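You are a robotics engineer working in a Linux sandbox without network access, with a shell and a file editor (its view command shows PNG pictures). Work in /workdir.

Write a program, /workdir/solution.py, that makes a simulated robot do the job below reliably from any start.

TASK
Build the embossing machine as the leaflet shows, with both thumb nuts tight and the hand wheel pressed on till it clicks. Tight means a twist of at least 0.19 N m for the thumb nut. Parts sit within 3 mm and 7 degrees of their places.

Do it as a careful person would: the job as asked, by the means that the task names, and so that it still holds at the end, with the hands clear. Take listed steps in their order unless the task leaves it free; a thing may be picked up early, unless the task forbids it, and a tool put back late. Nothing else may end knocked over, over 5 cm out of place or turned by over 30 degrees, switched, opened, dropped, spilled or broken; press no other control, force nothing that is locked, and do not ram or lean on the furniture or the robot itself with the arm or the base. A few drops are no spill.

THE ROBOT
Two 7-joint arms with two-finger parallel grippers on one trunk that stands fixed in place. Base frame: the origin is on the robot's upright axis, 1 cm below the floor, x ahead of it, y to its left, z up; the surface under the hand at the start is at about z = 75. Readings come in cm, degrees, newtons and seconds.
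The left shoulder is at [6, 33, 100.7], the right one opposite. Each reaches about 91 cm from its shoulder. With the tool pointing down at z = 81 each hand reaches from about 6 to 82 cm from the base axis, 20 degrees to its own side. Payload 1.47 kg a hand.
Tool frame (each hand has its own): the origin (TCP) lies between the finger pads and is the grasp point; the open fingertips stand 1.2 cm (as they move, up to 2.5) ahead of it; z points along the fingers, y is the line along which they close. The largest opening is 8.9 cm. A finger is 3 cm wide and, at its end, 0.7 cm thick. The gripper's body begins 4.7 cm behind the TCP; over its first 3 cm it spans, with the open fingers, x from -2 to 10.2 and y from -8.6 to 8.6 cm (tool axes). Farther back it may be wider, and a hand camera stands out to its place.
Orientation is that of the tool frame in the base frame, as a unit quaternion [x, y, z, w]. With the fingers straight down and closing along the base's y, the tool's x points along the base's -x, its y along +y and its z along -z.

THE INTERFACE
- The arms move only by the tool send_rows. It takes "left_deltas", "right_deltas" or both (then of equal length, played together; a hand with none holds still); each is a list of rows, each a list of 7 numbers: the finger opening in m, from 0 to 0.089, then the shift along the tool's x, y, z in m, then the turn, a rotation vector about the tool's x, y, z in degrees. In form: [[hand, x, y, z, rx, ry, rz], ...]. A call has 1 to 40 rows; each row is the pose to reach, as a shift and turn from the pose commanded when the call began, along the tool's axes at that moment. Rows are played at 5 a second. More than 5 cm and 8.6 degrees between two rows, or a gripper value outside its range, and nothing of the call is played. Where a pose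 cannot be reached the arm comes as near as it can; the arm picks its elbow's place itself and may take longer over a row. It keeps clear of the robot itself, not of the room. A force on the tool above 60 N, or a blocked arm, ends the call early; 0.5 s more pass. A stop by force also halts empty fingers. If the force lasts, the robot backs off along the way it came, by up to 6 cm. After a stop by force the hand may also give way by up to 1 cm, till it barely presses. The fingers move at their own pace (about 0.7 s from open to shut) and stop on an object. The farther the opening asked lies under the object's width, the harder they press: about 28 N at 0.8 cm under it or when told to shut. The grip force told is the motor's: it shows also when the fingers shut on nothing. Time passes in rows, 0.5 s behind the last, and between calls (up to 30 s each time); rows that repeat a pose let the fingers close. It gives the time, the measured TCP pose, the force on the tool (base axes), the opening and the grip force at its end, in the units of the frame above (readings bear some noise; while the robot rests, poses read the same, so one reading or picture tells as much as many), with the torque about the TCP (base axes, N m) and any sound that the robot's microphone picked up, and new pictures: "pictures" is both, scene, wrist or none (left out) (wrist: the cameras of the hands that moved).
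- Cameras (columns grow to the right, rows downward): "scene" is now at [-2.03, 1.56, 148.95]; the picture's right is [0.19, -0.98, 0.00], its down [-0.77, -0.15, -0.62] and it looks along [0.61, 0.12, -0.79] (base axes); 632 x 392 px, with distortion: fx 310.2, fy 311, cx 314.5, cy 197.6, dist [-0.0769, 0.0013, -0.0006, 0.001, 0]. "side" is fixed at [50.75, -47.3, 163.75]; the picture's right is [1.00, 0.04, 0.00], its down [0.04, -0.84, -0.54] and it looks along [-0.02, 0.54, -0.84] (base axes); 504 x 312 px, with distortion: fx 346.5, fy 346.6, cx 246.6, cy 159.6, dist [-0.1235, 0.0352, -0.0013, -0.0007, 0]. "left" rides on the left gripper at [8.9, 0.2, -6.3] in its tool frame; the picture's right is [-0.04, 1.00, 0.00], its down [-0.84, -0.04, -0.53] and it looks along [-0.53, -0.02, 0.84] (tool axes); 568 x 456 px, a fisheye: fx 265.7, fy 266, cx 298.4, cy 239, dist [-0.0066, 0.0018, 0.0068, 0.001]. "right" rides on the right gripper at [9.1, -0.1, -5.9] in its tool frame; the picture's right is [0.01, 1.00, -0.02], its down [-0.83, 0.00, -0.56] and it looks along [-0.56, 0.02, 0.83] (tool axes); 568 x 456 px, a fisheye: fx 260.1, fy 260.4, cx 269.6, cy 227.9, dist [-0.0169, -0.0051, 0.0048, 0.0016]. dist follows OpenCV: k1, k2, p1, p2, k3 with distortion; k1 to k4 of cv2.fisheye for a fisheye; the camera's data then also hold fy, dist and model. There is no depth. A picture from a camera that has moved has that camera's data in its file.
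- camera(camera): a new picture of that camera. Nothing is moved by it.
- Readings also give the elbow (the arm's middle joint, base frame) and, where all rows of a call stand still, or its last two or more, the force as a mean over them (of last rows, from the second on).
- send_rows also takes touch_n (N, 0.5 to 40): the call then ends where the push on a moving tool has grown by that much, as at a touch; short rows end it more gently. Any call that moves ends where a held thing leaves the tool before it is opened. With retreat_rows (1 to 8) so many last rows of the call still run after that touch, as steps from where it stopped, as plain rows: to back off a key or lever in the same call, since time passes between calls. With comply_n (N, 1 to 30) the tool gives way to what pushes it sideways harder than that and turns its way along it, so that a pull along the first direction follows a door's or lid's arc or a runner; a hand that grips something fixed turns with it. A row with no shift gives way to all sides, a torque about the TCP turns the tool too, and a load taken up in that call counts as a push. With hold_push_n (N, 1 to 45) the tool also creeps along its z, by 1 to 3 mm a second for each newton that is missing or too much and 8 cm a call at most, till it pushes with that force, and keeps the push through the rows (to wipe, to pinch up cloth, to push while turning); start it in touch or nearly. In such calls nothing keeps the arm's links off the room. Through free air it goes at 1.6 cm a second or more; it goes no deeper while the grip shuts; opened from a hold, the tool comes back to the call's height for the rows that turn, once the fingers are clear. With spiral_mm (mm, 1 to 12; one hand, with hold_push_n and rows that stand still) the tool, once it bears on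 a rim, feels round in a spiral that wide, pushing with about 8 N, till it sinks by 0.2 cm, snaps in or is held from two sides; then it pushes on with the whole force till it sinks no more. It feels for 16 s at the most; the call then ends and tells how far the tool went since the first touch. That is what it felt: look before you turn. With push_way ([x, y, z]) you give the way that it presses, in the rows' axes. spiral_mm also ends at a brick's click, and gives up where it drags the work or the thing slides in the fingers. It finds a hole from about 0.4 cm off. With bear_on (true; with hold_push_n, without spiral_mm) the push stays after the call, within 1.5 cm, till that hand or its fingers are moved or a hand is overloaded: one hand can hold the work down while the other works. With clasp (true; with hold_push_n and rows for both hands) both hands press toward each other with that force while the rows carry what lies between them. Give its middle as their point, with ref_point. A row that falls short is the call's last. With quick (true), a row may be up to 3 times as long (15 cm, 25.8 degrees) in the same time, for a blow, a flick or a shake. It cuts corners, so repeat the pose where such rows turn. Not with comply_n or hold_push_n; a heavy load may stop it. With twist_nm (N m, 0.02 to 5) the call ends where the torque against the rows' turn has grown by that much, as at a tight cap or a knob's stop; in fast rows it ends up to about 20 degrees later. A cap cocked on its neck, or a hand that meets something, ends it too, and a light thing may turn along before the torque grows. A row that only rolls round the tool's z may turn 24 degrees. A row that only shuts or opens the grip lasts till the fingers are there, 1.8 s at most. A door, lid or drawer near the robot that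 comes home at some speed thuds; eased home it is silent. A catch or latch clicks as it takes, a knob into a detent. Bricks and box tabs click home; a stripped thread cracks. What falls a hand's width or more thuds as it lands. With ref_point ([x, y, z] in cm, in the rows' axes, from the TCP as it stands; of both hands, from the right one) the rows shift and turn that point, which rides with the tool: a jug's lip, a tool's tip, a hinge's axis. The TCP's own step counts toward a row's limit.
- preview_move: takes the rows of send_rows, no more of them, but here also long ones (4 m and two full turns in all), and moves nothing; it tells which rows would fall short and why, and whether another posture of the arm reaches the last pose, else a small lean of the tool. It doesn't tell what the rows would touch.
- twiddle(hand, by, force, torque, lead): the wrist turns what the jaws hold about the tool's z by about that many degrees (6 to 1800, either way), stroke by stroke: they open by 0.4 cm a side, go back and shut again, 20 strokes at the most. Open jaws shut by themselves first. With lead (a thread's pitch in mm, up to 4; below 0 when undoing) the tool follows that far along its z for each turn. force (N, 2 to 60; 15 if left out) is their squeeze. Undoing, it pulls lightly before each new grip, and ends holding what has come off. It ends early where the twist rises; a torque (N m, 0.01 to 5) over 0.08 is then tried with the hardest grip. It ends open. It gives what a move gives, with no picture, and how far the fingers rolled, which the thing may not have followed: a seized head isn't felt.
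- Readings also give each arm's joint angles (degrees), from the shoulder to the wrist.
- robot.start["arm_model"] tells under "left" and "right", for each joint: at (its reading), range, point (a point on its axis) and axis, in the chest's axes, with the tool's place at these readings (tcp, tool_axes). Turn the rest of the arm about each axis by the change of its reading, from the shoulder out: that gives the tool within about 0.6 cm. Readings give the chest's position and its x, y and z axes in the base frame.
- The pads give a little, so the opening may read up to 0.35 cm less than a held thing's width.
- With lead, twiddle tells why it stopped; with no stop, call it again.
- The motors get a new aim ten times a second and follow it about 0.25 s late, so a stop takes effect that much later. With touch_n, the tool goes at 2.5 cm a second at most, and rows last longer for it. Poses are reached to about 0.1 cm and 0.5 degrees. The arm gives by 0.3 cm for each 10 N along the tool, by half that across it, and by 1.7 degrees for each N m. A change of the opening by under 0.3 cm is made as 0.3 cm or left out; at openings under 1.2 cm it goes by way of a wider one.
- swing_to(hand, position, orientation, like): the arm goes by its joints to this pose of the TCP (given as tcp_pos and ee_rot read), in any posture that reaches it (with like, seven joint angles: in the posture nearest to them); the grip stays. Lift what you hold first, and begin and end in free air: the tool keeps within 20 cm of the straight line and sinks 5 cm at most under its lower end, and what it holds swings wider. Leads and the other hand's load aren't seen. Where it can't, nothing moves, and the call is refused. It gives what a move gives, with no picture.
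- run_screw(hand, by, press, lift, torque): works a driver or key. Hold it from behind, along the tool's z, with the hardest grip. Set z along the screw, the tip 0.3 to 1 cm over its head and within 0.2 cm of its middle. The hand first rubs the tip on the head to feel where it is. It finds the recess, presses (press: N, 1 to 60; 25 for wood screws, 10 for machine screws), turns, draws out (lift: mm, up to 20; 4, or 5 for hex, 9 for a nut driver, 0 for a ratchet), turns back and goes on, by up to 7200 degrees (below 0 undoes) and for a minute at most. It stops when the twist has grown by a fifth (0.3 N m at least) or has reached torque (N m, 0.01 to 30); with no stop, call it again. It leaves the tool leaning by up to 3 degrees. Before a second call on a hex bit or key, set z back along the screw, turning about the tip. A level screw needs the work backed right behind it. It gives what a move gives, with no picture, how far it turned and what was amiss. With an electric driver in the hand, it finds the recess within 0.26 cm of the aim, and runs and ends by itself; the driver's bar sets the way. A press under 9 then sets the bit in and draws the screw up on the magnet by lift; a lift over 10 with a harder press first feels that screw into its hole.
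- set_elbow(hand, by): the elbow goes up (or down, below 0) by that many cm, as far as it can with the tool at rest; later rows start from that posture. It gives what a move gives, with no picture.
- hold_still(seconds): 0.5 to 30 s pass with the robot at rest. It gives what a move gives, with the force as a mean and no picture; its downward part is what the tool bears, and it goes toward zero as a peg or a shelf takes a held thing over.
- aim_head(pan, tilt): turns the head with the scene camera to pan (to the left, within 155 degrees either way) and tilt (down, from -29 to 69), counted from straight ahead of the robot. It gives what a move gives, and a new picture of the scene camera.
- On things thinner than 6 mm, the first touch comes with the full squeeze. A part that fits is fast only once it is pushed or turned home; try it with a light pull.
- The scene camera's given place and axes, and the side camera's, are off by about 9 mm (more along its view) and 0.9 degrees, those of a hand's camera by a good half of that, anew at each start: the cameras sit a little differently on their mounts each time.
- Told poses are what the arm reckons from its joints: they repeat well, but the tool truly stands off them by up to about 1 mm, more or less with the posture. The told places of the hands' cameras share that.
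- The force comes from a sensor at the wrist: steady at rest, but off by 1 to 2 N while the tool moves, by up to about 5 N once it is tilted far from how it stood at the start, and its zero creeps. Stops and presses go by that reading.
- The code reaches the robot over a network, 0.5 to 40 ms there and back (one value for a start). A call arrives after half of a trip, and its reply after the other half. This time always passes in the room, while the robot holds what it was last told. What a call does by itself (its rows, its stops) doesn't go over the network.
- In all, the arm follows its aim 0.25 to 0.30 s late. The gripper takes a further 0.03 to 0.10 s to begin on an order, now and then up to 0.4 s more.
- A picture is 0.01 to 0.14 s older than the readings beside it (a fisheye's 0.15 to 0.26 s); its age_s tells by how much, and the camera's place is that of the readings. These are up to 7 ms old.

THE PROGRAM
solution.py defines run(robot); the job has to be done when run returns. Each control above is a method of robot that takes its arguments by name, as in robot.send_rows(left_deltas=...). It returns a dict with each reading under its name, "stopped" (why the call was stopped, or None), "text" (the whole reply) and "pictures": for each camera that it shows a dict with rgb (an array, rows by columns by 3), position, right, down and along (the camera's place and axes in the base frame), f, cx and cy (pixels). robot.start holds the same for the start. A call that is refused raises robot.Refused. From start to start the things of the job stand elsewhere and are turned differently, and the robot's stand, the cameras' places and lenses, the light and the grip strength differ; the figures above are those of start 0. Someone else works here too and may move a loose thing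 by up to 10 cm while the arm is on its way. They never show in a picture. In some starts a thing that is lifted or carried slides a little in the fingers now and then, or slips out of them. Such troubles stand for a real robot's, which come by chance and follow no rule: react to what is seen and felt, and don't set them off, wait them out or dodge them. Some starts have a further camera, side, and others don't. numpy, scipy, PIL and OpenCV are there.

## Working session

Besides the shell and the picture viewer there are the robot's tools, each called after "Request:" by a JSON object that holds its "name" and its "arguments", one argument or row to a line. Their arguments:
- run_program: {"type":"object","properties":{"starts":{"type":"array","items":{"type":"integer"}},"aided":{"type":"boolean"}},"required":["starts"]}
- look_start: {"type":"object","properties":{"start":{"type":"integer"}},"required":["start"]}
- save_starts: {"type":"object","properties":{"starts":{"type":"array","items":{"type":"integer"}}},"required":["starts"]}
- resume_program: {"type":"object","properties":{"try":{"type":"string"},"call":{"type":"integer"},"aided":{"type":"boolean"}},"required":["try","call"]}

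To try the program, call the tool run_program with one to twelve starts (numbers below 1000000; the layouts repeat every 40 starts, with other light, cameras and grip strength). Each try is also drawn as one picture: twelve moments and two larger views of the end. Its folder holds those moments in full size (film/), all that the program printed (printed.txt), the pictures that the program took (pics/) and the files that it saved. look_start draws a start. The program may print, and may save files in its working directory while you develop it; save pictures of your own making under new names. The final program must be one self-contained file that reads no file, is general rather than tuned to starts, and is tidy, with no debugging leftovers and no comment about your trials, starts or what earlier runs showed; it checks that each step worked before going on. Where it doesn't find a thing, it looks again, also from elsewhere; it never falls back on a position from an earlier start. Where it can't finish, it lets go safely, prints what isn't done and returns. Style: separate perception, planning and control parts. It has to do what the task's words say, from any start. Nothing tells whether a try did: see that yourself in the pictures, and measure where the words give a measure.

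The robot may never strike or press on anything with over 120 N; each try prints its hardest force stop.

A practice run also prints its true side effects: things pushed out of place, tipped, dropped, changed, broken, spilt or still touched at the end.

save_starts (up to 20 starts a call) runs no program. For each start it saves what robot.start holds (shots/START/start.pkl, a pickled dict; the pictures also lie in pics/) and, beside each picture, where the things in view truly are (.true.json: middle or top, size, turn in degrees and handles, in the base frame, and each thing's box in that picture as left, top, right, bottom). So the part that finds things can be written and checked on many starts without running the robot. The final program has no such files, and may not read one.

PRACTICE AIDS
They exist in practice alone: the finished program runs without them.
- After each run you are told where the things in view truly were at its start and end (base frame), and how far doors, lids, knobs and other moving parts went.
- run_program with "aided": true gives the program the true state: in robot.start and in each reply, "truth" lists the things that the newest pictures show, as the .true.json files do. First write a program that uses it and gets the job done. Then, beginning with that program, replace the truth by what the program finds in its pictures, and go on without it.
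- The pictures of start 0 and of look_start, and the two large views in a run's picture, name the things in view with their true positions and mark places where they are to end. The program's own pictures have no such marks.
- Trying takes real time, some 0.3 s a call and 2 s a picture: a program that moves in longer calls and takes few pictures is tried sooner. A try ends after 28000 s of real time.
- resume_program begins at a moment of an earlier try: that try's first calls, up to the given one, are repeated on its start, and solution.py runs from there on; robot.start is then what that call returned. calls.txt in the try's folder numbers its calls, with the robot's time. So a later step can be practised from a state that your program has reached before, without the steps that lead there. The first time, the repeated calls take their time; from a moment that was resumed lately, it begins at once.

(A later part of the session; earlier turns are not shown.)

```bash
cd /workdir && cat src/e_reach.py src/f_plans.py
```

```text
# =====================================================================================================
# Planning: what the arms can reach, and by which way
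# =====================================================================================================

TOOL_DOWN = turn("y", 180)
SHUT, WIDE_OPEN = 0.6, 8.9
CAMERA = np.array([9.0, 0.0, -6.1])


class Reach:
    """The kinematics of one arm. The third joint, which swivels the elbow, is chosen; the others follow."""

    SWIVELS = (0, 20, -20, 40, -40, 60, -60)
    SOLVED = [0, 1, 3, 4, 5, 6]

    def __init__(self, model, chest):
        self.home = np.array(model["at"])
        self.limits = np.array(model["range"])
        self.points = carry(chest, model["point"])
        self.axes = unit(np.array(model["axis"]) @ chest[:3, :3].T)
        tool = shift(*model["tcp"])
        tool[:3, :3] = Rotation.from_matrix(np.array(model["tool_axes"]).T).as_matrix()
        self.tool = chest @ tool
        self.shoulder, elbow, wrist = self.points[[0, 3, 5]]
        self.length = norm(elbow - self.shoulder) + norm(wrist - elbow)
        wrist = carry(inv(self.tool), wrist)
        self.wrist_aside, self.wrist_behind = np.hypot(*wrist[:2]), -wrist[2]
        self.roll_sense = np.sign(self.axes[6] @ self.tool[:3, 2])

    def slack(self, pose):
        """How much shorter than the stretched arm the way from shoulder to wrist is."""
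        shoulder = (self.shoulder - pose[..., :3, 3])[..., None, :] @ pose[..., :3, :3]
        x, y, z = np.moveaxis(shoulder[..., 0, :], -1, 0)
        return self.length - np.hypot(np.hypot(x, y) - self.wrist_aside, z + self.wrist_behind)

    def bearing(self, point):
        return np.degrees(np.arctan2(point[1] - self.shoulder[1], point[0] - self.shoulder[0]))

    def _chain(self, joints):
        """Tool poses and Jacobians for rows of joint angles."""
        count = len(joints)
        total, origins, axes = np.tile(np.eye(4), (count, 1, 1)), [], []
        for point, axis, angle in zip(self.points, self.axes, np.radians(joints - self.home).T):
            origins.append(total[:, :3, :3] @ point + total[:, :3, 3])
            axes.append(total[:, :3, :3] @ axis)
            link = np.tile(np.eye(4), (count, 1, 1))
            link[:, :3, :3] = Rotation.from_rotvec(angle[:, None] * axis).as_matrix()
            link[:, :3, 3] = point - link[:, :3, :3] @ point
            total = total @ link
        total, origins, axes = total @ self.tool, np.stack(origins, 1), np.stack(axes, 1)
        return total, np.concatenate([np.cross(axes, total[:, None, :3, 3] - origins), 20 * axes], 2).swapaxes(1, 2)

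    def poses(self, joints):
        return self._chain(np.atleast_2d(joints))[0]

    def solve(self, targets, seeds):
        """Joint angles near the seeds for the target poses, and whether each was reached."""
        joints = np.array(seeds, float)
        for _ in range(25):
            poses, jacobians = self._chain(joints)
            off = Rotation.from_matrix(targets[..., :3, :3] @ poses[:, :3, :3].swapaxes(1, 2)).as_rotvec()
            miss = np.hstack([targets[..., :3, 3] - poses[:, :3, 3], 20 * off])
            reached = norm(miss, axis=1) < 0.05
            if reached.all():
                break
            slope = jacobians[:, :, self.SOLVED]
            step = np.linalg.solve(slope.swapaxes(1, 2) @ slope + 0.3 * np.eye(6), slope.swapaxes(1, 2) @ miss[..., None])
            step = np.degrees(step[..., 0])
            joints[:, self.SOLVED] += step / np.maximum(1, abs(step).max(1, keepdims=True) / 25)
        return joints, reached

    def strain(self, joints):
        """How awkward postures are; infinite near a joint's limit."""
        room = np.minimum(joints - self.limits[:, 0], self.limits[:, 1] - joints).min(1)
        cost = (abs(joints[:, 2]) / 40 + (np.maximum(0, 30 - room) / 14) ** 2
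                + (np.maximum(0, 25 - joints[:, 5]) / 12) ** 2 + (np.maximum(0, 55 - joints[:, 3]) / 15) ** 2)
        return np.where((room > 9) & (joints[:, 3] > 33) & (joints[:, 5] > 5), cost, np.inf)

    def posture(self, poses):
        """The least awkward joint angles at the first pose from which the arm can go on through the others."""
        bearing = self.bearing(carry(poses[0], (0, 0, -self.wrist_behind)))
        seeds = np.array([(bearing * self.axes[0, 2] - 0.7 * s, 40, s, 85, 0, 70, 0) for s in self.SWIVELS])
        seeds[:, 6] = [heading(inv(pose) @ poses[0]) * self.roll_sense for pose in self.poses(seeds)]
        first, reached = self.solve(poses[0], seeds)
        joints = first = wrap(first)
        cost = np.where(reached, self.strain(first), np.inf)
        for pose in poses[1:]:
            if np.isfinite(cost).any():
                joints, reached = self.solve(pose, joints)
                cost = np.maximum(cost, np.where(reached, self.strain(joints), np.inf))
        return first[cost.argmin()], cost.min()

    def drawn_in(self, pose):
        """The pose drawn toward the shoulder as far as reaching it needs."""
        inward = unit(np.r_[(self.shoulder - pose[:3, 3])[:2], 0])
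        for _ in range(60):
            if self.slack(pose) < 1.5:
                pose = shift(*0.5 * inward) @ pose
        return pose


def hand_at(pose, opening):
    return Body("hand", pose, shape=hand_shape(round(opening, 1)))


def clearance(movers, obstacles, floor=-np.inf, enough=3.0):
    """The least distance of the movers from the obstacles and the floor, up to what is enough."""
    least = enough
    for mover in movers:
        probes = mover.probes
        least = min(least, probes[:, 2].min() - floor)
        for obstacle in obstacles:
            if norm(mover.middle - obstacle.middle) > mover.radius + obstacle.radius + enough:
                continue
            close = probes[norm(probes - obstacle.middle, axis=1) < obstacle.radius + max(least, 0) + 3]
            distances = obstacle.distance(close) if len(close) else np.array([np.inf])
            if distances.min() < max(least, 0) + 3:
                least = min(least, distances.min(), mover.distance(obstacle.probes).min())
    return least


def spare_room(way, ends, room):
    """By how much a way keeps more clearance than it should; near its ends, given with their own, less will do."""
    return min(room(pose) - min(2.9, *(min(own, 0.7 * own) + 0.15 * gap(pose, end)[0] - 0.05 for end, own in ends)) for pose in way)


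def plan_rise(reach, pose, joints, level, room):
    """A pose at the level, with its posture, to which the tool can rise: straight up, or else aslant and leaning."""
    options, own = [], room(pose)
    strays = np.random.default_rng(0).normal(size=(40, 6)) * (2.5, 2.5, 0, 10, 10, 0)
    for stray in [np.zeros(6), *strays]:
        above = reach.drawn_in(shift(*stray[:2], level - pose[2, 3]) @ pose @ from_step(stray * (0, 0, 0, 1, 1, 1)))
        postures, reached = reach.solve(above, [joints])
        count = int(gap(pose, above)[0] / 1.5) + 2
        least = min(room(between(pose, above, (k + 1) / count)) for k in range(count))
        options.append(((above, postures[0]), least - 5 * (not reached[0])))
        if options[-1][1] > min(0.7 * own, own, 0.8):
            break
    return best_few(options)[0]


def plan_way(reach, start, start_joints, goal, goal_joints, room, lowest):
    """Tool poses from the start to the goal, as near the lowest level as room(pose), the clearance at a pose, allows.

    Returns None where every way would run into something.
    """
    ways, ends = [], [(start, room(start)), (goal, room(goal))]
    lowest = max(lowest, min(start[2, 3], goal[2, 3]))
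    for level in lowest + np.array([0, 4, 8, 12, 16, 20, 25]):
        stops = [(start, start_joints), (goal, goal_joints)]
        stops[1:1] = [plan_rise(reach, pose, joints, level, room) for pose, joints in stops if level > pose[2, 3] + 1]
        way = []
        for (a, a_joints), (b, b_joints) in zip(stops, stops[1:]):
            shares = np.linspace(0, 1, int(max(abs(b_joints - a_joints).max() / 6, gap(a, b)[0] / 2)) + 2)
            poses = reach.poses(a_joints + shares[:, None] * (b_joints - a_joints))
            way += [pose @ between(inv(poses[0]) @ a, inv(poses[-1]) @ b, share)
                    for pose, share in zip(poses[1:], shares[1:])]
        spare = spare_room(way, ends, room)
        if spare >= 0:
            return way
        ways.append((way, min(min(map(room, way)), 0.8) + 0.2 * spare))
    way = best_few(ways)[0]
    note('tight way', round(min(map(room, way)), 2), round(ends[0][1], 2), round(ends[1][1], 2))
    return way if min(map(room, way)) > min(0.0, ends[0][1], ends[1][1]) - 0.15 else None


def plan_view(reach, joints, target, room, distance, earlier=(), slant=15.0, leaning=0.0):
    """A tool pose, with its posture, from which the hand's camera sees the target.

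    The line of sight is to be about so long and so slanted, and unlike those from the earlier eyes.
    """
    bearing, options = reach.bearing(target), []
    for spin, lean, aside, farther in itertools.product(range(30, 331, 30), (-15, 0, 15, 30, 45), (5, 18, 32), (0, 3, 7)):
        axes = turn("z", bearing) @ turn("y", -lean) @ turn("z", spin) @ TOOL_DOWN
        sight = (axes @ turn("y", -aside))[:3, 2]
        pose = shift(*(target - (distance + farther) * sight)) @ axes @ shift(*-CAMERA)
        alike = max([sight @ unit(target - eye) for eye in earlier], default=0.0)
        cost = (abs(np.degrees(np.arccos(-sight[2])) - slant) / 10 + abs(lean - leaning) / 15 + farther / 3 + abs(aside - 22) / 25
                + abs(spin - 180 + reach.roll_sense * joints[6]) / 150 + max(0.0, 40 - np.degrees(np.arccos(min(alike, 1.0)))) / 8)
        if reach.slack(pose) > 1.0:
            options.append((cost, pose))
    for _, pose in sorted(options, key=lambda option: option[0]):
        if room(pose) > 2.0:
            posture, strain = reach.posture([pose])
            if strain < 3:
                return pose, posture
    return None


# A seat lists the poses, in the frame's axes, in which a part sits right, and the offsets along its way in.
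Seat = namedtuple("Seat", "name kind poses way")
# A grasp gives the tool's pose in the part's axes.
Grasp = namedtuple("Grasp", "hold width cost")
Transfer = namedtuple("Transfer", "side grasp opening goal cost")

LOWER_AXIS, WHEEL_SEAT = 4.6, 8.65


def leaflet_seats(scale):
    """The seats of all parts, in the order of the leaflet."""
    def seat(name, kind, place, turns, *way):
        return Seat(name, kind, [shift(*scale * np.array(place)) @ spin for spin in turns], scale * np.array(way))

    def spins(axis, angles):
        return [turn(axis, angle) for angle in angles]

    # A roller's gear and a block's flange go down beside the upright, and only then up against it.
    seats, ends = [], (("gear", -1), ("wheel", 1))
    for kind, level, axis in (("long roller", "lower", LOWER_AXIS), ("short roller", "upper", LOWER_AXIS + JOURNAL + BLOCK_HEIGHT)):
        top = UPRIGHT_TOP - axis
        seats.append(seat(kind, kind, (0, 0, axis), spins("x", range(-60, 61, 15)),
                          (-0.35, 0, top + 2.2), (-0.35, 0, top + 0.85), (-0.08, 0, top + 0.8)))
        seats += [seat(f"{level} bearing block at the {end} end", "block", (a * BLOCK_SEAT, 0, axis + JOURNAL / 2), spins("z", [90 - 90 * a]),
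                       (-a * 0.2, 0, top + 0.3), (-a * 0.2, 0, top - 1.25), (a * 0.08, 0, top - 1.3)) for end, a in ends]
    seats.append(seat("top bridge", "bridge", (0, 0, UPRIGHT_TOP), spins("z", (0, 180)), (0, 0, 2.6)))
    seats += [seat(f"thumb nut at the {end} end", "nut", (*a * STUD, UPRIGHT_TOP + BRIDGE_PLATE),
                   spins("z", range(0, 360, NUT_FLAT)), (0, 0, 2.0)) for end, a in ends]
    seats += [seat(f"{which} feed platform", "platform", (0, a * POCKET_Y, DECK), spins("z", (0, 180)),
                   (0, a * 1.2, 1.8), (0, 0, 1.2)) for which, a in (("rear", 1), ("front", -1))]
    return seats + [seat("hand wheel", "wheel", (WHEEL_SEAT, 0, LOWER_AXIS), [np.eye(4)], (2.6, 0, 0))]


def pinches(point, width, depths, leans, turns=(np.eye(4),), cost=0.0, asides=(0.0,)):
    """Grasps that close on a point along y, from above or leaning about y, with the camera on either side.

    The fingertips pass the point by one of the depths, and the pads' middle lies one of the ways aside;
    the first of each is preferred.
    """
    return [Grasp(shift(*point) @ spin @ turn("y", lean) @ shift(aside) @ turn("z", flip) @ TOOL_DOWN @ shift(z=depth - finger_tip(width)),
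                  width, cost + 2 * abs(depth - depths[0]) + 0.5 * abs(aside - asides[0]))
            for spin, lean, flip, depth, aside in itertools.product(turns, leans, (0, 180), depths, asides)]


@lru_cache(None)
def seating_grasps(kind, scale):
    """The grasps in which a part can go into its seat."""
    leans, across = range(-40, 41, 10), [turn("z", 90)]
    if kind.endswith("roller"):
        return pinches((0, 0, 0), 2.6 * scale, (1.0, 0.6), range(-30, 31, 10), [turn("x", roll) for roll in range(-30, 31, 15)])
    if kind == "block":
        return [grasp for lean in (3, 8, 13) for grasp in pinches(
            (FLANGE_FACE * scale - 0.1, 0, 0.65 + 3 * np.sin(np.radians(lean))), 1.8 * scale, (0,), [-lean], asides=(-1.5,))]
    if kind == "bridge":
        return (pinches((0, 0, 1.9 * scale), 1.25 * scale, (0.9, 0.6, 0.3), leans)
                + pinches((0, 0, 1.9 * scale), 5.5 * scale, (0.9, 0.6, 0.3), leans, across, 1.0))
    if kind == "nut":
        return pinches((0, 0, 0.9 * scale), NUT_WIDTH * scale, (0.5,), [0], [turn("z", yaw) for yaw in range(0, 180, NUT_FLAT)])
    if kind == "platform":
        return pinches((0, 0, 3.3 * scale), 8.0 * scale, (0.9,), leans, across)
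    return pinches((0.1 * scale, 0, 0), 5.2 * scale, (1.0,), range(10, 41, 10))


@lru_cache(None)
def moving_grasps(kind, scale):
    """The grasps in which a part can be put down elsewhere."""
    all_round, grasps, asides = range(-180, 180, 15), list(seating_grasps(kind, scale)), (0.0, -1.1, 1.1)
    if kind == "block":
        middle = (0, 0, BLOCK_HEIGHT / 2 * scale)
        grasps += pinches(np.add(middle, (-0.3 * scale, 0, 0)), 1.8 * scale, (0.5, 0.15), all_round, asides=asides)
        grasps += pinches(middle, 1.35 * scale, (0.5, 0.15), all_round, [turn("z", 90)], asides=asides)
        grasps += pinches(middle, 1.9 * scale, (0.5, 0.15), all_round, [turn("x", 90)], asides=asides)
    if kind == "nut":
        grasps += pinches((0, 0, 0.8 * scale), NUT_WIDTH * scale, (0.4, 0.15), all_round,
                          [turn("z", yaw) for yaw in range(0, 180, NUT_FLAT)], asides=asides)
    if kind == "platform":
        grasps += pinches((0, 0, 3.8 * scale), 5.0 * scale, (1.2,), all_round, cost=0.5)
        grasps += pinches((0, 0, 2.3 * scale), 8.0 * scale, (0.6, 0.0), all_round, [turn("z", 90)], 0.5)
        for a in (-1, 1):
            grasps += pinches((a * 3.3 * scale, 0, 3.3 * scale), 5.0 * scale, (1.0,), all_round, cost=1.0)
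    return grasps


def way_out(part):
    """The poses through which a part leaves its place: up, and a wheel first off its peg."""
    if part.kind == "wheel" and abs(part.pose[2, 0]) < 0.3:
        return [shift(z=0.05) @ part.pose @ shift(3.3 * part.scale), shift(z=2) @ part.pose @ shift(3.3 * part.scale)]
    return [shift(z=2.5) @ part.pose]


def backed_off(tool, part):
    """The tool drawn back until its fingers are clear of the part."""
    return tool @ shift(z=-(5.0 if part.kind == "wheel" else 3.5))


def bracing(scale, distance):
    """The tool's pose, in the frame's axes, in which its shut fingertips stand so far from the lower gear's face."""
    return (shift(-GEAR_FACE * scale - distance, 0, (LOWER_AXIS - 0.1) * scale) @ turn("y", -22) @ shift(-1.62)
            @ TOOL_DOWN @ shift(z=0.15 - finger_tip(SHUT)))


def resting_poses(part, spot, slant=0, tipped=0):
    """Poses in which the part can be let go at the spot, on its foot or tipped; from a slant it falls into place."""
    rests = RESTS[part.kind][part.kind == "wheel":][tipped:tipped + 1]
    slants = [turn(axis, sense * slant) for axis in "xy" for sense in (-1, 1)] if slant else [np.eye(4)]
    return [set_on(part, spot, turn("z", yaw) @ over @ rest) for yaw, over, rest in
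            itertools.product(range(0, 360 if tipped else SEARCHES[search_kind(part.kind)][4], 30), slants, rests)]


class Planner:
    """Chooses arms, grasps and places."""

    def __init__(self, world, reaches):
        self.world, self.reaches = world, reaches

    def room(self, tool, opening, obstacles):
        return clearance([hand_at(tool, opening)], obstacles, self.world.table, 1.0)

    def picking(self, side, part, grasp):
        """What it costs to take the part in this grasp, and how wide the fingers open for it."""
        tool, obstacles = part.pose @ grasp.hold, self.world.things(but=part)
        way = [backed_off(tool, part), between(backed_off(tool, part), tool, 0.5), tool]
        best = np.inf, None
        for play, cost in ((1.4, 0.0), (0.7, 1.0)):
            opening = min(grasp.width + play, WIDE_OPEN)
            room = self.room(tool, opening, obstacles)
            if room > 0.1 and cost < best[0] and self.room(tool, opening, [part]) > 0.03:
                room = min(room, *(self.room(pose, opening, obstacles) for pose in way[:2]))
                if room > 0.1:
                    best = min(best, (cost + 10 * max(0.0, 0.3 - room), opening))
        if best[1] is None:
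            return best
        return best[0] + self.reaches[side].posture(way + [pose @ grasp.hold for pose in way_out(part)])[1], best[1]

    def placing(self, side, part, grasp, way):
        """What it costs to bring the part along the way and let go at its end."""
        tools, obstacles = [pose @ grasp.hold for pose in way], self.world.things(but=part)
        opening = min(grasp.width + 0.7, WIDE_OPEN)
        room = self.room(tools[-1], opening, obstacles)
        if room < 0.05:
            return np.inf
        tools.append(backed_off(tools[-1], part))
        room = min(room, self.room(tools[0], opening, obstacles), self.room(tools[-1], opening, obstacles))
        hidden = any(obstacle.blocks(part.at(way[0]).middle[None], carry(tools[0], CAMERA))[0] for obstacle in obstacles)
        return 6 * max(0.0, 0.5 - room) + 4 * hidden + self.reaches[side].posture(tools)[1] if room > 0.05 else np.inf

    def transfer(self, part, grasps, goals, offsets, patience=40):
        """The best arm, grasp and goal for bringing the part to one of the goals, by way of the offsets."""
        holds, options = np.array([grasp.hold for grasp in grasps]), []
        for side, reach in self.reaches.items():
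            picks, places = part.pose @ holds, np.array(goals)[:, None] @ holds
            slack = np.minimum(reach.slack(picks), np.minimum(reach.slack(places), reach.slack(shift(*offsets[0]) @ places)))
            lean = np.degrees(np.arccos(np.clip(-picks[:, 2, 2], -1, 1))), np.degrees(np.arccos(np.clip(-places[..., 2, 2], -1, 1)))
            cost = (lean[0] / 20) ** 2 + (lean[1] / 15) ** 2 + [grasp.cost for grasp in grasps] + 1 / np.maximum(slack, 0.3)
            fit = (slack > 0.4) & (np.maximum(*lean) < 62)
            options += [(cost[n, k], side, k, n) for n, k in zip(*np.nonzero(fit))]
        best, picking = None, {}
        for cost, side, k, n in sorted(options):
            if best and (cost > best.cost or patience <= 0):
                break
            if (side, k) not in picking:
                picking[side, k] = self.picking(side, part, grasps[k])
            effort, opening = picking[side, k]
            if np.isfinite(effort):
                patience -= 1
                effort += self.placing(side, part, grasps[k], [shift(*offset) @ goals[n] for offset in offsets] + [goals[n]])
                if np.isfinite(effort) and (best is None or cost + effort < best.cost):
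                    best = Transfer(side, grasps[k], opening, n, cost + effort)
        return best

    def to_seat(self, part, seat, patience=40):
        frame = self.world.frame.pose
        return self.transfer(part, seating_grasps(part.kind, part.scale), [frame @ pose for pose in seat.poses],
                             seat.way @ frame[:3, :3].T, patience)

    def without(self, *parts):
        """A planner for the table as it would be without these loose parts."""
        world = copy.copy(self.world)
        world.loose = [part for part in world.loose if part not in parts]
        return Planner(world, self.reaches)

    def free_spots(self, part, shunned=None):
        """Level places with room for the part: far from a shunned point, or else where both arms reach."""
        world, girth = self.world, part.scale * norm(part.shape.corners[:, :2], axis=1).max()
        places = grid(45, 1.5) + (55, 0, 0)
        places = places[world.inside_edge(places) > girth + 2.0]
        places[:, 2] = world.ground(places)
        ring = lathe("z", ((0, girth + 0.7),), sides=8)
        level = np.all([world.ground(places + offset) == places[:, 2] for offset in ring], axis=0)
        crowd = np.vstack([thing.probes for thing in world.things(but=part)])
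        room = np.full(len(places), np.inf)
        for height in np.unique(places[:, 2]):
            here = places[:, 2] == height
            room[here] = KDTree(crowd[crowd[:, 2] > height + 0.3, :2]).query(places[here, :2])[0] - girth
        tools = np.array([shift(*place) @ shift(z=4) @ TOOL_DOWN for place in places])
        slacks = np.array([reach.slack(tools) for reach in self.reaches.values()])
        merit = 2 * np.minimum(room, 3.0) + np.minimum(slacks.max(0), 3) - norm(places - part.middle, axis=1) / 15
        if shunned is None:
            merit += np.clip(slacks.min(0), -8, 3)
        else:
            merit += np.minimum(np.minimum(*(norm(places - point, axis=1) for point in (shunned, world.frame.middle))), 22)
        spots = []
        for k in np.argsort(-merit):
            if level[k] and room[k] > 0.8 and slacks[:, k].max() > -3 and all(norm(places[k] - spot) > 5 for spot in spots):
                spots.append(places[k])
        return spots[:8]

    def to_any(self, part, goals):
        """The best transfer after which the part looks as at one of the goals, with its goal."""
        goals = [goal @ same for goal in goals for same in symmetries(part.kind, part.scale)]
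        plan = goals and self.transfer(part, moving_grasps(part.kind, part.scale), goals, [(0, 0, 2.0)])
        return (plan, goals[plan.goal]) if plan else None

    def to_better_place(self, part, seat):
        """A transfer to a free spot from which the part can be seated; failing that, to any spot."""
        spots, later = self.free_spots(part), self.without(part)
        for spot in spots:
            onward = ranked((goal, -plan.cost) for goal in resting_poses(part, spot) if (plan := later.to_seat(part.at(goal), seat, 0)))
            if move := self.to_any(part, [goal for goal, merit in onward if merit > onward[0][1] - 1.5]):
                return move
        return self.to_spots(part, spots)

    def to_spots(self, part, spots):
        """A transfer to one of the spots. A part that lies upside down is first turned halfway."""
        manners = [(0, 0), (20, 0)] + [(0, 1), (20, 1)] * int(part.pose[2, 2] < -0.5)
        for manner, spot in itertools.product(manners, spots):
            if move := self.to_any(part, resting_poses(part, spot, *manner)):
                return move
        return None

    def can_take(self, part):
        return self.transfer(part, moving_grasps(part.kind, part.scale), [part.pose], [(0, 0, 2.0)], 0) is not None

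    def in_the_way(self, part):
        """A loose part that keeps the hands from this one and can be taken out of the way."""
        near = sorted((other for other in self.world.loose if other is not part), key=lambda other: other.distance(part.probes).min())[:4]
        for others in itertools.chain(itertools.combinations(near, 1), itertools.combinations(near, 2)):
            if self.without(*others).can_take(part):
                for other in others:
                    if self.to_spots(other, self.free_spots(other, part.middle)):
                        return other
        return None

    def aside(self, side, part, hold, width):
        """A pose in which the arm can put down the part that it holds."""
        for tipped, spot in itertools.product(range(4), self.free_spots(part)):
            goals = [goal @ same for goal in resting_poses(part, spot, 0, tipped) for same in symmetries(part.kind, part.scale)]
            for goal in sorted(goals, key=lambda goal: (goal @ hold)[2, 2])[:24]:
                if np.isfinite(self.placing(side, part, Grasp(hold, width, 0.0), [shift(z=2.0) @ goal, goal])):
                    return goal
        return None

    # ----- where the frame stands

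    def station_cost(self, poses, seats):
        """How badly the arms reach the seats with the frame at each of the poses."""
        world, cost = self.world, np.zeros(len(poses))
        for seat in seats:
            place = seat.poses[0][:3, 3]
            hand = shift(*place) @ shift(z=max(seat.way[0, 2], 3.0) + 3.0)
            leans = {"platform": turn("x", -10 * np.sign(place[1])), "wheel": turn("y", 25)}
            tools = poses @ hand @ leans.get(seat.kind, np.eye(4)) @ TOOL_DOWN
            short = {side: np.maximum(0, 2.0 - reach.slack(tools)) for side, reach in self.reaches.items()}
            owner = "left" if seat.kind in ROLLER_BOARD_KINDS else "right"
            cost += 3 * np.minimum(*short.values()) + 0.6 * np.minimum(short[owner], 10.0 if seat.kind == "platform" else 2.0)
            if seat.kind == "wheel":
                cost += 3 * short["right"] + 3 * np.maximum(0, 2.0 - self.reaches["left"].slack(poses @ shift(z=3) @ bracing(world.scale, 0)))
                crowd = np.vstack([thing.probes for thing in [world.leaflet] + world.boards])
                tall = KDTree(crowd[crowd[:, 2] > world.table + 1.7, :2])
                cost += 2 * np.maximum(0, 7.0 - tall.query((poses @ shift(*place + seat.way[0]))[:, :2, 3])[0])
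        return cost

    def station(self, due, later):
        """A better pose to which the frame can slide, so that the arms reach the seats; None if it stands well."""
        world, frame = self.world, self.world.frame
        yaws = range(-130, 131, 10) if world.built else range(-60, 61, 5)
        moves = np.array([(0, 0, 0), *itertools.product(range(-20, 9), range(-16, 17), yaws)], float)
        poses = np.array([shift(x, y) @ frame.pose @ turn("z", yaw) for x, y, yaw in moves])
        half, corners = frame.scale * frame.shape.high[:2], frame.scale * frame.shape.solids[0]
        margin = world.inside_edge(corners @ poses[:, :3, :3].swapaxes(1, 2) + poses[:, None, :3, 3]).min(1)
        cost = self.station_cost(poses, due) + 0.3 * self.station_cost(poses, later)
        cost += 0.8 * np.maximum(0, 1.0 - margin) if later else 3.0 * np.maximum(0, 1.5 - margin)
        for part in world.loose:
            cost += np.maximum(0, 3.5 + part.radius - (abs((inv(poses) @ np.r_[part.middle, 1])[:, :2]) - half).max(1))
        cost += norm(moves[:, :2], axis=1) / 20 + abs(moves[:, 2]) / 60
        crowd = np.vstack([thing.probes for thing in [world.leaflet] + world.boards + world.loose])
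        crowd = crowd[(crowd[:, 2] < world.table + 6) & (norm(crowd - frame.middle, axis=1) < 40)]

        def room(pose):
            return min((abs(carry(inv(pose), crowd)[:, :2]) - half).max(1).min(), world.inside_edge(carry(pose, corners)).min() + 4)

        for k in np.argsort(cost):
            if cost[k] > cost[0] - 1.0:
                break
            if margin[k] > -1.5 and room(poses[k]) > 1.0 and all(
                    room(between(frame.pose, poses[k], share)) > min(0.6, room(frame.pose) - 0.1) for share in np.linspace(0.1, 0.9, 9)):
                return poses[k]
        return None

    def frame_slide(self, goal):
        """The transfer that slides the frame to the goal: by the bridge's handle once that is fast, else by an upright."""
        world, scale, leans = self.world, self.world.scale, range(-40, 41, 10)
        kinds = [part.kind for part in world.built.values()]
        if "nut" in kinds:
            world = copy.copy(world)
            world.frame, world.built = world.machine, {}
            grasps = pinches((0, 0, (UPRIGHT_TOP + 1.9) * scale), 1.25 * scale, (0.9, 0.6, 0.3), leans)
        else:
            grasps = [grasp for a in (-1, 1) for grasp in
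                      pinches(scale * np.array([a * STUD[0], -a * 0.9, 9.0]), 0.8 * scale, (0.9, 0.5), leans, [turn("z", 90)])
                      + pinches(scale * np.array([a * STUD[0], 0, 9.5]), 5.2 * scale, (1.5,), leans, cost=1.0)]
        return Planner(world, self.reaches).transfer(world.frame, grasps, [goal], [(0, 0, 0)])
```

```bash
cd /workdir && cat src/g_arm.py src/h_bench.py
```

```text
# =====================================================================================================
# Control: the arms
# =====================================================================================================

class Trouble(Exception):
    """A step did not go as it should."""


def persist(title, step, attempts):
    """Tries a step until it goes without trouble. Returns whether it did."""
    for _ in range(attempts):
        try:
            step()
            return True
        except Trouble as trouble:
            note('TROUBLE', trouble)
            print(f"{title}: {trouble}")
    return False


class Link:
    """The robot's controls, keeping the latest readings."""

    def __init__(self, robot):
        self.robot, self.reply, self.clicked = robot, robot.start, False

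    def call(self, control, **arguments):
        try:
            reply = getattr(self.robot, control)(**arguments)
        except self.robot.Refused as refusal:
            raise Trouble(f"{control} was refused: {refusal}") from refusal
        if "left_tcp_pos" in reply:
            self.reply = reply
        self.clicked |= any(sound in str(reply.get("heard")) for sound in ("snap", "click"))
        return reply


class Arm:
    """One arm with its gripper and camera."""

    def __init__(self, link, side):
        self.link, self.side = link, side
        chest = shift(*link.reply["chest position"])
        chest[:3, :3] = np.array(link.reply["chest axes"]).T
        self.reach = Reach(link.robot.start["arm_model"][side], chest)
        self.grip = min(self.opening, WIDE_OPEN)
        self.mount_error = np.eye(4)
        self.load, self.load_width = None, 0.0

    def reading(self, name):
        return np.array(self.link.reply[f"{self.side}_{name}"], float)

    @property
    def pose(self):
        pose = shift(*self.reading("tcp_pos"))
        pose[:3, :3] = Rotation.from_quat(self.reading("ee_rot")).as_matrix()
        return pose

    @property
    def joints(self):
        return self.reading("joint angles")

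    @property
    def opening(self):
        return float(self.reading("grip_width"))

    @property
    def force(self):
        return self.reading("mean force" if f"{self.side}_mean force" in self.link.reply else "contact_force")

    @property
    def held(self):
        """The load, which is kept in the tool's axes, at its place in the room."""
        return self.load.at(self.pose @ self.load.pose)

    def roll_left(self, sense):
        """How far the wrist can still roll about the tool's z, forward (1) or back (-1)."""
        return self.reach.limits[6, 1] - 18 - sense * self.reach.roll_sense * self.joints[6]

    def rows(self, poses):
        steps = [to_step(inv(self.pose) @ pose) for pose in poses]
        return [[min(self.grip / 100, 0.089), *(step[:3] / 100).tolist(), *step[3:].tolist()] for step in steps]

    def send(self, poses, **options):
        return self.link.call("send_rows", **{f"{self.side}_deltas": self.rows(poses)}, **options)

    def follow(self, way, pace=3.0, spin=8.0, rest=0, **options):
        """Moves through the poses, at most so many cm and degrees a row, and rests for some rows."""
        poses = [self.pose]
        for goal in way:
            start, (distance, angle) = poses[-1], gap(poses[-1], goal)
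            count = int(max(distance / pace, angle / spin)) + 1
            poses += [between(start, goal, (k + 1) / count) for k in range(count)]
        poses = poses[1:] + poses[-1:] * rest
        for first in range(0, len(poses), 40):
            distance, angle = gap(self.pose, poses[first])
            if distance > 4.9 or angle > max(spin, 8.0) + 0.5:
                break
            if self.send(poses[first:first + 40], **options)["stopped"]:
                break
        return self.link.reply

    def move(self, pose, **options):
        return self.follow([pose], **options)

    def roll(self, angle, spin, wait=0, **options):
        """Rolls about the tool's z by at most so many degrees a row, after waiting for some rows."""
        angles = np.r_[np.zeros(wait), np.linspace(0, angle, int(np.ceil(abs(angle) / spin)) + 1)[1:], angle]
        return self.send([self.pose @ turn("z", angle) for angle in angles], **options)

        self.grip = float(np.clip(opening, 0.0, WIDE_OPEN))
        return self.send([self.pose] * 2)

    def swing(self, pose, posture):
        return self.link.call("swing_to", hand=self.side, position=pose[:3, 3].tolist(), like=posture.tolist(),
                              orientation=Rotation.from_matrix(pose[:3, :3]).as_quat().tolist())

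    def travel(self, pose, posture, room, lowest):
        """Goes through free air to the pose, and arrives in about that posture."""
        way = plan_way(self.reach, self.pose, self.joints, pose, posture, room, lowest)
        if way is None:
            raise Trouble(f"the {self.side} arm finds no free way")
        reply = self.follow(way, rest=2)
        distance, angle = gap(self.pose, pose)
        if not reply["stopped"] and (distance > 0.5 or angle > 2 or abs(self.joints - posture)[[2, 6]].max() > 15):
            reply = self.swing(pose, posture)
        distance, angle = gap(self.pose, pose)
        if reply["stopped"] or distance > 1 or angle > 4:
            raise Trouble(f"the {self.side} arm did not arrive: {reply['stopped'] or 'it fell short'}")

    def look(self):
        picture = self.link.call("camera", camera=self.side)["pictures"][self.side]
        view = View(picture, self.pose, self.opening, self.mount_error)
        view.riders += [self.held] if self.load else []
        return view


# =====================================================================================================
# Control: moving about the table and looking at it
# =====================================================================================================

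TOLD_TABLE = 74.5
KIT = {"bridge": 1, "short roller": 2, "platform": 2, "wheel": 1, "block": 4, "nut": 2}


class Bench:
    """Both arms at the table, with what is known of it. One arm works while the other waits aside."""

    def __init__(self, robot):
        self.link = Link(robot)
        self.arms = {side: Arm(self.link, side) for side in ("left", "right")}
        self.world, self.parked = None, set()
        self.trails, self.astray = {}, []

    def other(self, arm):
        return self.arms["left" if arm.side == "right" else "right"]

    def nearest_arm(self, point):
        return min(self.arms.values(), key=lambda arm: norm(point - arm.reach.shoulder))

    def room(self, arm, headroom=0.0):
        """The clearance of the hand and its load, as a function of its pose."""
        other, opening = self.other(arm), max(arm.grip, arm.opening)
        things = [hand_at(other.pose, other.opening)] + (self.world.things() if self.world else [])
        floor = headroom + (self.world.table if self.world else TOLD_TABLE)
        loads = [arm.load] if arm.load else []
        return lambda pose: clearance([hand_at(pose, opening)] + [load.at(pose @ load.pose) for load in loads], things, floor)

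    def travel(self, arm, poses, headroom=0.0):
        """Goes to the first of the poses, in a posture from which the others can be reached."""
        posture, strain = arm.reach.posture(poses)
        if not np.isfinite(strain):
            posture, strain = arm.reach.posture(poses[:1])
        if not np.isfinite(strain):
            raise Trouble(f"the {arm.side} arm does not reach")
        arm.travel(poses[0], posture, self.room(arm, headroom), (self.world.table if self.world else TOLD_TABLE) + 10)

    def park(self, arm):
        if arm not in self.parked:
            place = np.array([32, 42 * np.sign(arm.reach.shoulder[1]), 104])
            yaw = arm.reach.bearing(place) + 180 - arm.reach.roll_sense * np.clip(arm.joints[6], -120, 120)
            self.travel(arm, [shift(*place) @ turn("z", yaw) @ TOOL_DOWN], 0 if self.world else 13)
            self.parked.add(arm)

    def go(self, arm, poses, headroom=0.0):
        self.park(self.other(arm))
        self.parked.discard(arm)
        self.travel(arm, poses, headroom)

    def views_by(self, arm, target, distances, slant, headroom=4.0, earlier=()):
        """Pictures of the target from different sides, one for each distance from which the hand can look."""
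        views = []
        for distance in distances:
            plan = plan_view(arm.reach, arm.joints, target, self.room(arm, headroom), distance,
                             [view.eye for view in list(earlier) + views], slant)
            if plan:
                self.go(arm, plan[:1], headroom)
                views.append(arm.look())
        return views

    def views_of(self, arm, *request):
        """Such pictures by this hand, wide open, or else by the other."""
        for hand in (arm, self.other(arm)):
            if not hand.load:
                hand.grip = WIDE_OPEN
            if views := self.views_by(hand, *request):
                return views
        raise Trouble("the hands find no place to look from")

    def scene_view(self, pan):
        for arm in self.arms.values():
            self.park(arm)
        return View(self.link.call("aim_head", pan=float(pan), tilt=47.0)["pictures"]["scene"])

    def survey(self):
        """Finds the frame, the leaflet, the boards and the parts."""
        for pan in (0, 25, -25):
            scene = self.scene_view(pan)
            frame, merit = find_frame_roughly(scene, TOLD_TABLE)
            if merit > FRAME_SEEN:
                break
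        else:
            raise Trouble("the frame is not to be seen")
        # Until the leaflet is found, the hands keep off the room behind the frame.
        world = self.world = World(frame, Body("leaflet", shift(23) @ shift(*frame.pose[:3, 3]) @ turn("z", -90)))
        frame_views = self.calibrate_hands()
        for pan in np.degrees(np.arctan2(*world.frame.pose[1::-1, 3])) + np.array([0, 12, -12]):
            scene = self.scene_view(pan)
            align_scene(scene, world.frame)
            world.leaflet = find_leaflet([scene] + frame_views, world.frame)[0]
            boards, merit = find_boards(scene, world.frame)
            note('boards', round(merit, 2))
            if merit > BOARD_SEEN:
                world.boards, world.loose, world.edge = boards, [], find_table_edge(scene, boards + [world.frame])
                if self.survey_board(1) and self.survey_board(0):
                    return
        raise Trouble("the boards with the parts are not to be seen")

    def survey_board(self, n):
        """Looks at a board from close by and finds the parts round it. Returns whether the board is there."""
        world, board = self.world, self.world.boards[n]
        views = self.views_of(self.nearest_arm(board.middle), board.pose[:3, 3], (24, 24, 24), 18, 6.0)
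        world.boards[n], merit = refit_board(board, views, [world.frame])
        note('board', round(merit, 2))
        if merit > BOARD_SEEN:
            for kind in KIT:
                if (kind in ROLLER_BOARD_KINDS) == (board.kind == "roller board"):
                    self.register(kind, views, board.pose[:3, 3], 9 if kind == "short roller" else 20)
        return merit > BOARD_SEEN

    def calibrate_hands(self):
        """Looks at the frame with both hands, which tells its place, the kit's scale and the cameras' mounts."""
        world, views_by_hand = self.world, []
        for arm in self.arms.values():
            views = []
            for distance, arm.grip in ((26, WIDE_OPEN), (18, 4.0), (22, WIDE_OPEN)):
                placed = bool(views or views_by_hand)
                views += self.views_by(arm, world.frame.pose[:3, 3] + (0, 0, 4), [distance], 30, 6 if placed else 12, views)
                if not views:
                    raise Trouble(f"the {arm.side} hand finds no place to look from")
                if not placed:
                    world.frame = self.frame_in(views)
            mount_error = mount_from_pads(views)
            for view in views:
                view.correct(mount_error)
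            views_by_hand.append(views)
        frame, support = calibrate(self.frame_in(views_by_hand[0]), views_by_hand)
        if support < 0.55:
            raise Trouble("the frame could not be measured")
        world.frame, world.table = frame, frame.pose[2, 3]
        for arm, views in zip(self.arms.values(), views_by_hand):
            arm.mount_error = views[0].mount_error
        return sum(views_by_hand, [])

    def frame_in(self, views):
        guesses = spun("frame", self.world.frame.pose[:3, 3], 1.0, range(-180, 0, 5))
        return best_few(sweep(guesses, views, grid(12, 0.5, (-1.5, -0.5, 0.5)), 0.7))[0]

    def missing(self, kind):
        kind = search_kind(kind)
        return KIT[kind] - sum(search_kind(part.kind) == kind for part in self.world.loose + self.world.fitted)

    def register(self, kind, views, centre, extent):
        """Takes note of the missing parts of a kind that the views show round the centre."""
        world, count = self.world, self.missing(kind)
        fits = find_parts(search_kind(kind), RESTS[kind][:1], count, views, centre, extent, world)
        if len(RESTS[kind]) > 1 and sum(merit > 1.4 * PART_SEEN for _, merit in fits) < count:
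            fits = find_parts(kind, RESTS[kind], count, views, centre, extent, world)
        note('found', kind, [(round(float(m), 2), round(tilt(b.pose)), b.middle.round(1).tolist()) for b, m in fits])
        found = [body for body, merit in fits if merit > PART_SEEN]
        if kind.endswith("roller") and found and not any(part.kind == "long roller" for part in world.things()):
            longest, merit = ranked((roller, shaft_end_merit(roller, views, world.things())) for roller in found)[0]
            if merit > 0.2 or len(found) == count:
                found[found.index(longest)] = Body("long roller", longest.pose, longest.scale)
        world.loose += found

    def lose(self, kind, *places):
        """Takes note that a part has gone astray near these places."""
        self.trails[kind] = list(places) + self.trails.get(kind, [])[:2]
        self.astray += [(kind, place) for place in places]

    def look_round(self, kind, place):
        place = np.r_[place[:2], self.world.table]
        try:
            self.register(kind, self.views_of(self.nearest_arm(place), place, (22, 22, 22), 25, 6.0), place, 15)
        except Trouble as trouble:
            print(f"looking for the {kind}: {trouble}")

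    def search(self, kind):
        """Looks for the parts that went astray; then, until one of this kind is known, all over the table."""
        world = self.world
        while self.astray:
            lost, place = self.astray.pop(0)
            if self.missing(lost):
                self.look_round(lost, place)
        places = self.trails.get(kind, []) + [world.boards[kind not in ROLLER_BOARD_KINDS].middle, world.frame.middle]
        further = [place for place in places[0] + grid(90, 18) + (9, 9, 0)
                   if world.inside_edge(place) > -4 and norm((place - self.nearest_arm(place).reach.shoulder)[:2]) < 80]
        for place in places + sorted(further, key=lambda place: norm(place - places[0]))[:10]:
            if not any(part.kind == kind for part in world.loose):
                self.look_round(kind, place)
        if not any(part.kind == kind for part in world.loose):
            raise Trouble(f"no {kind} is to be seen")
```

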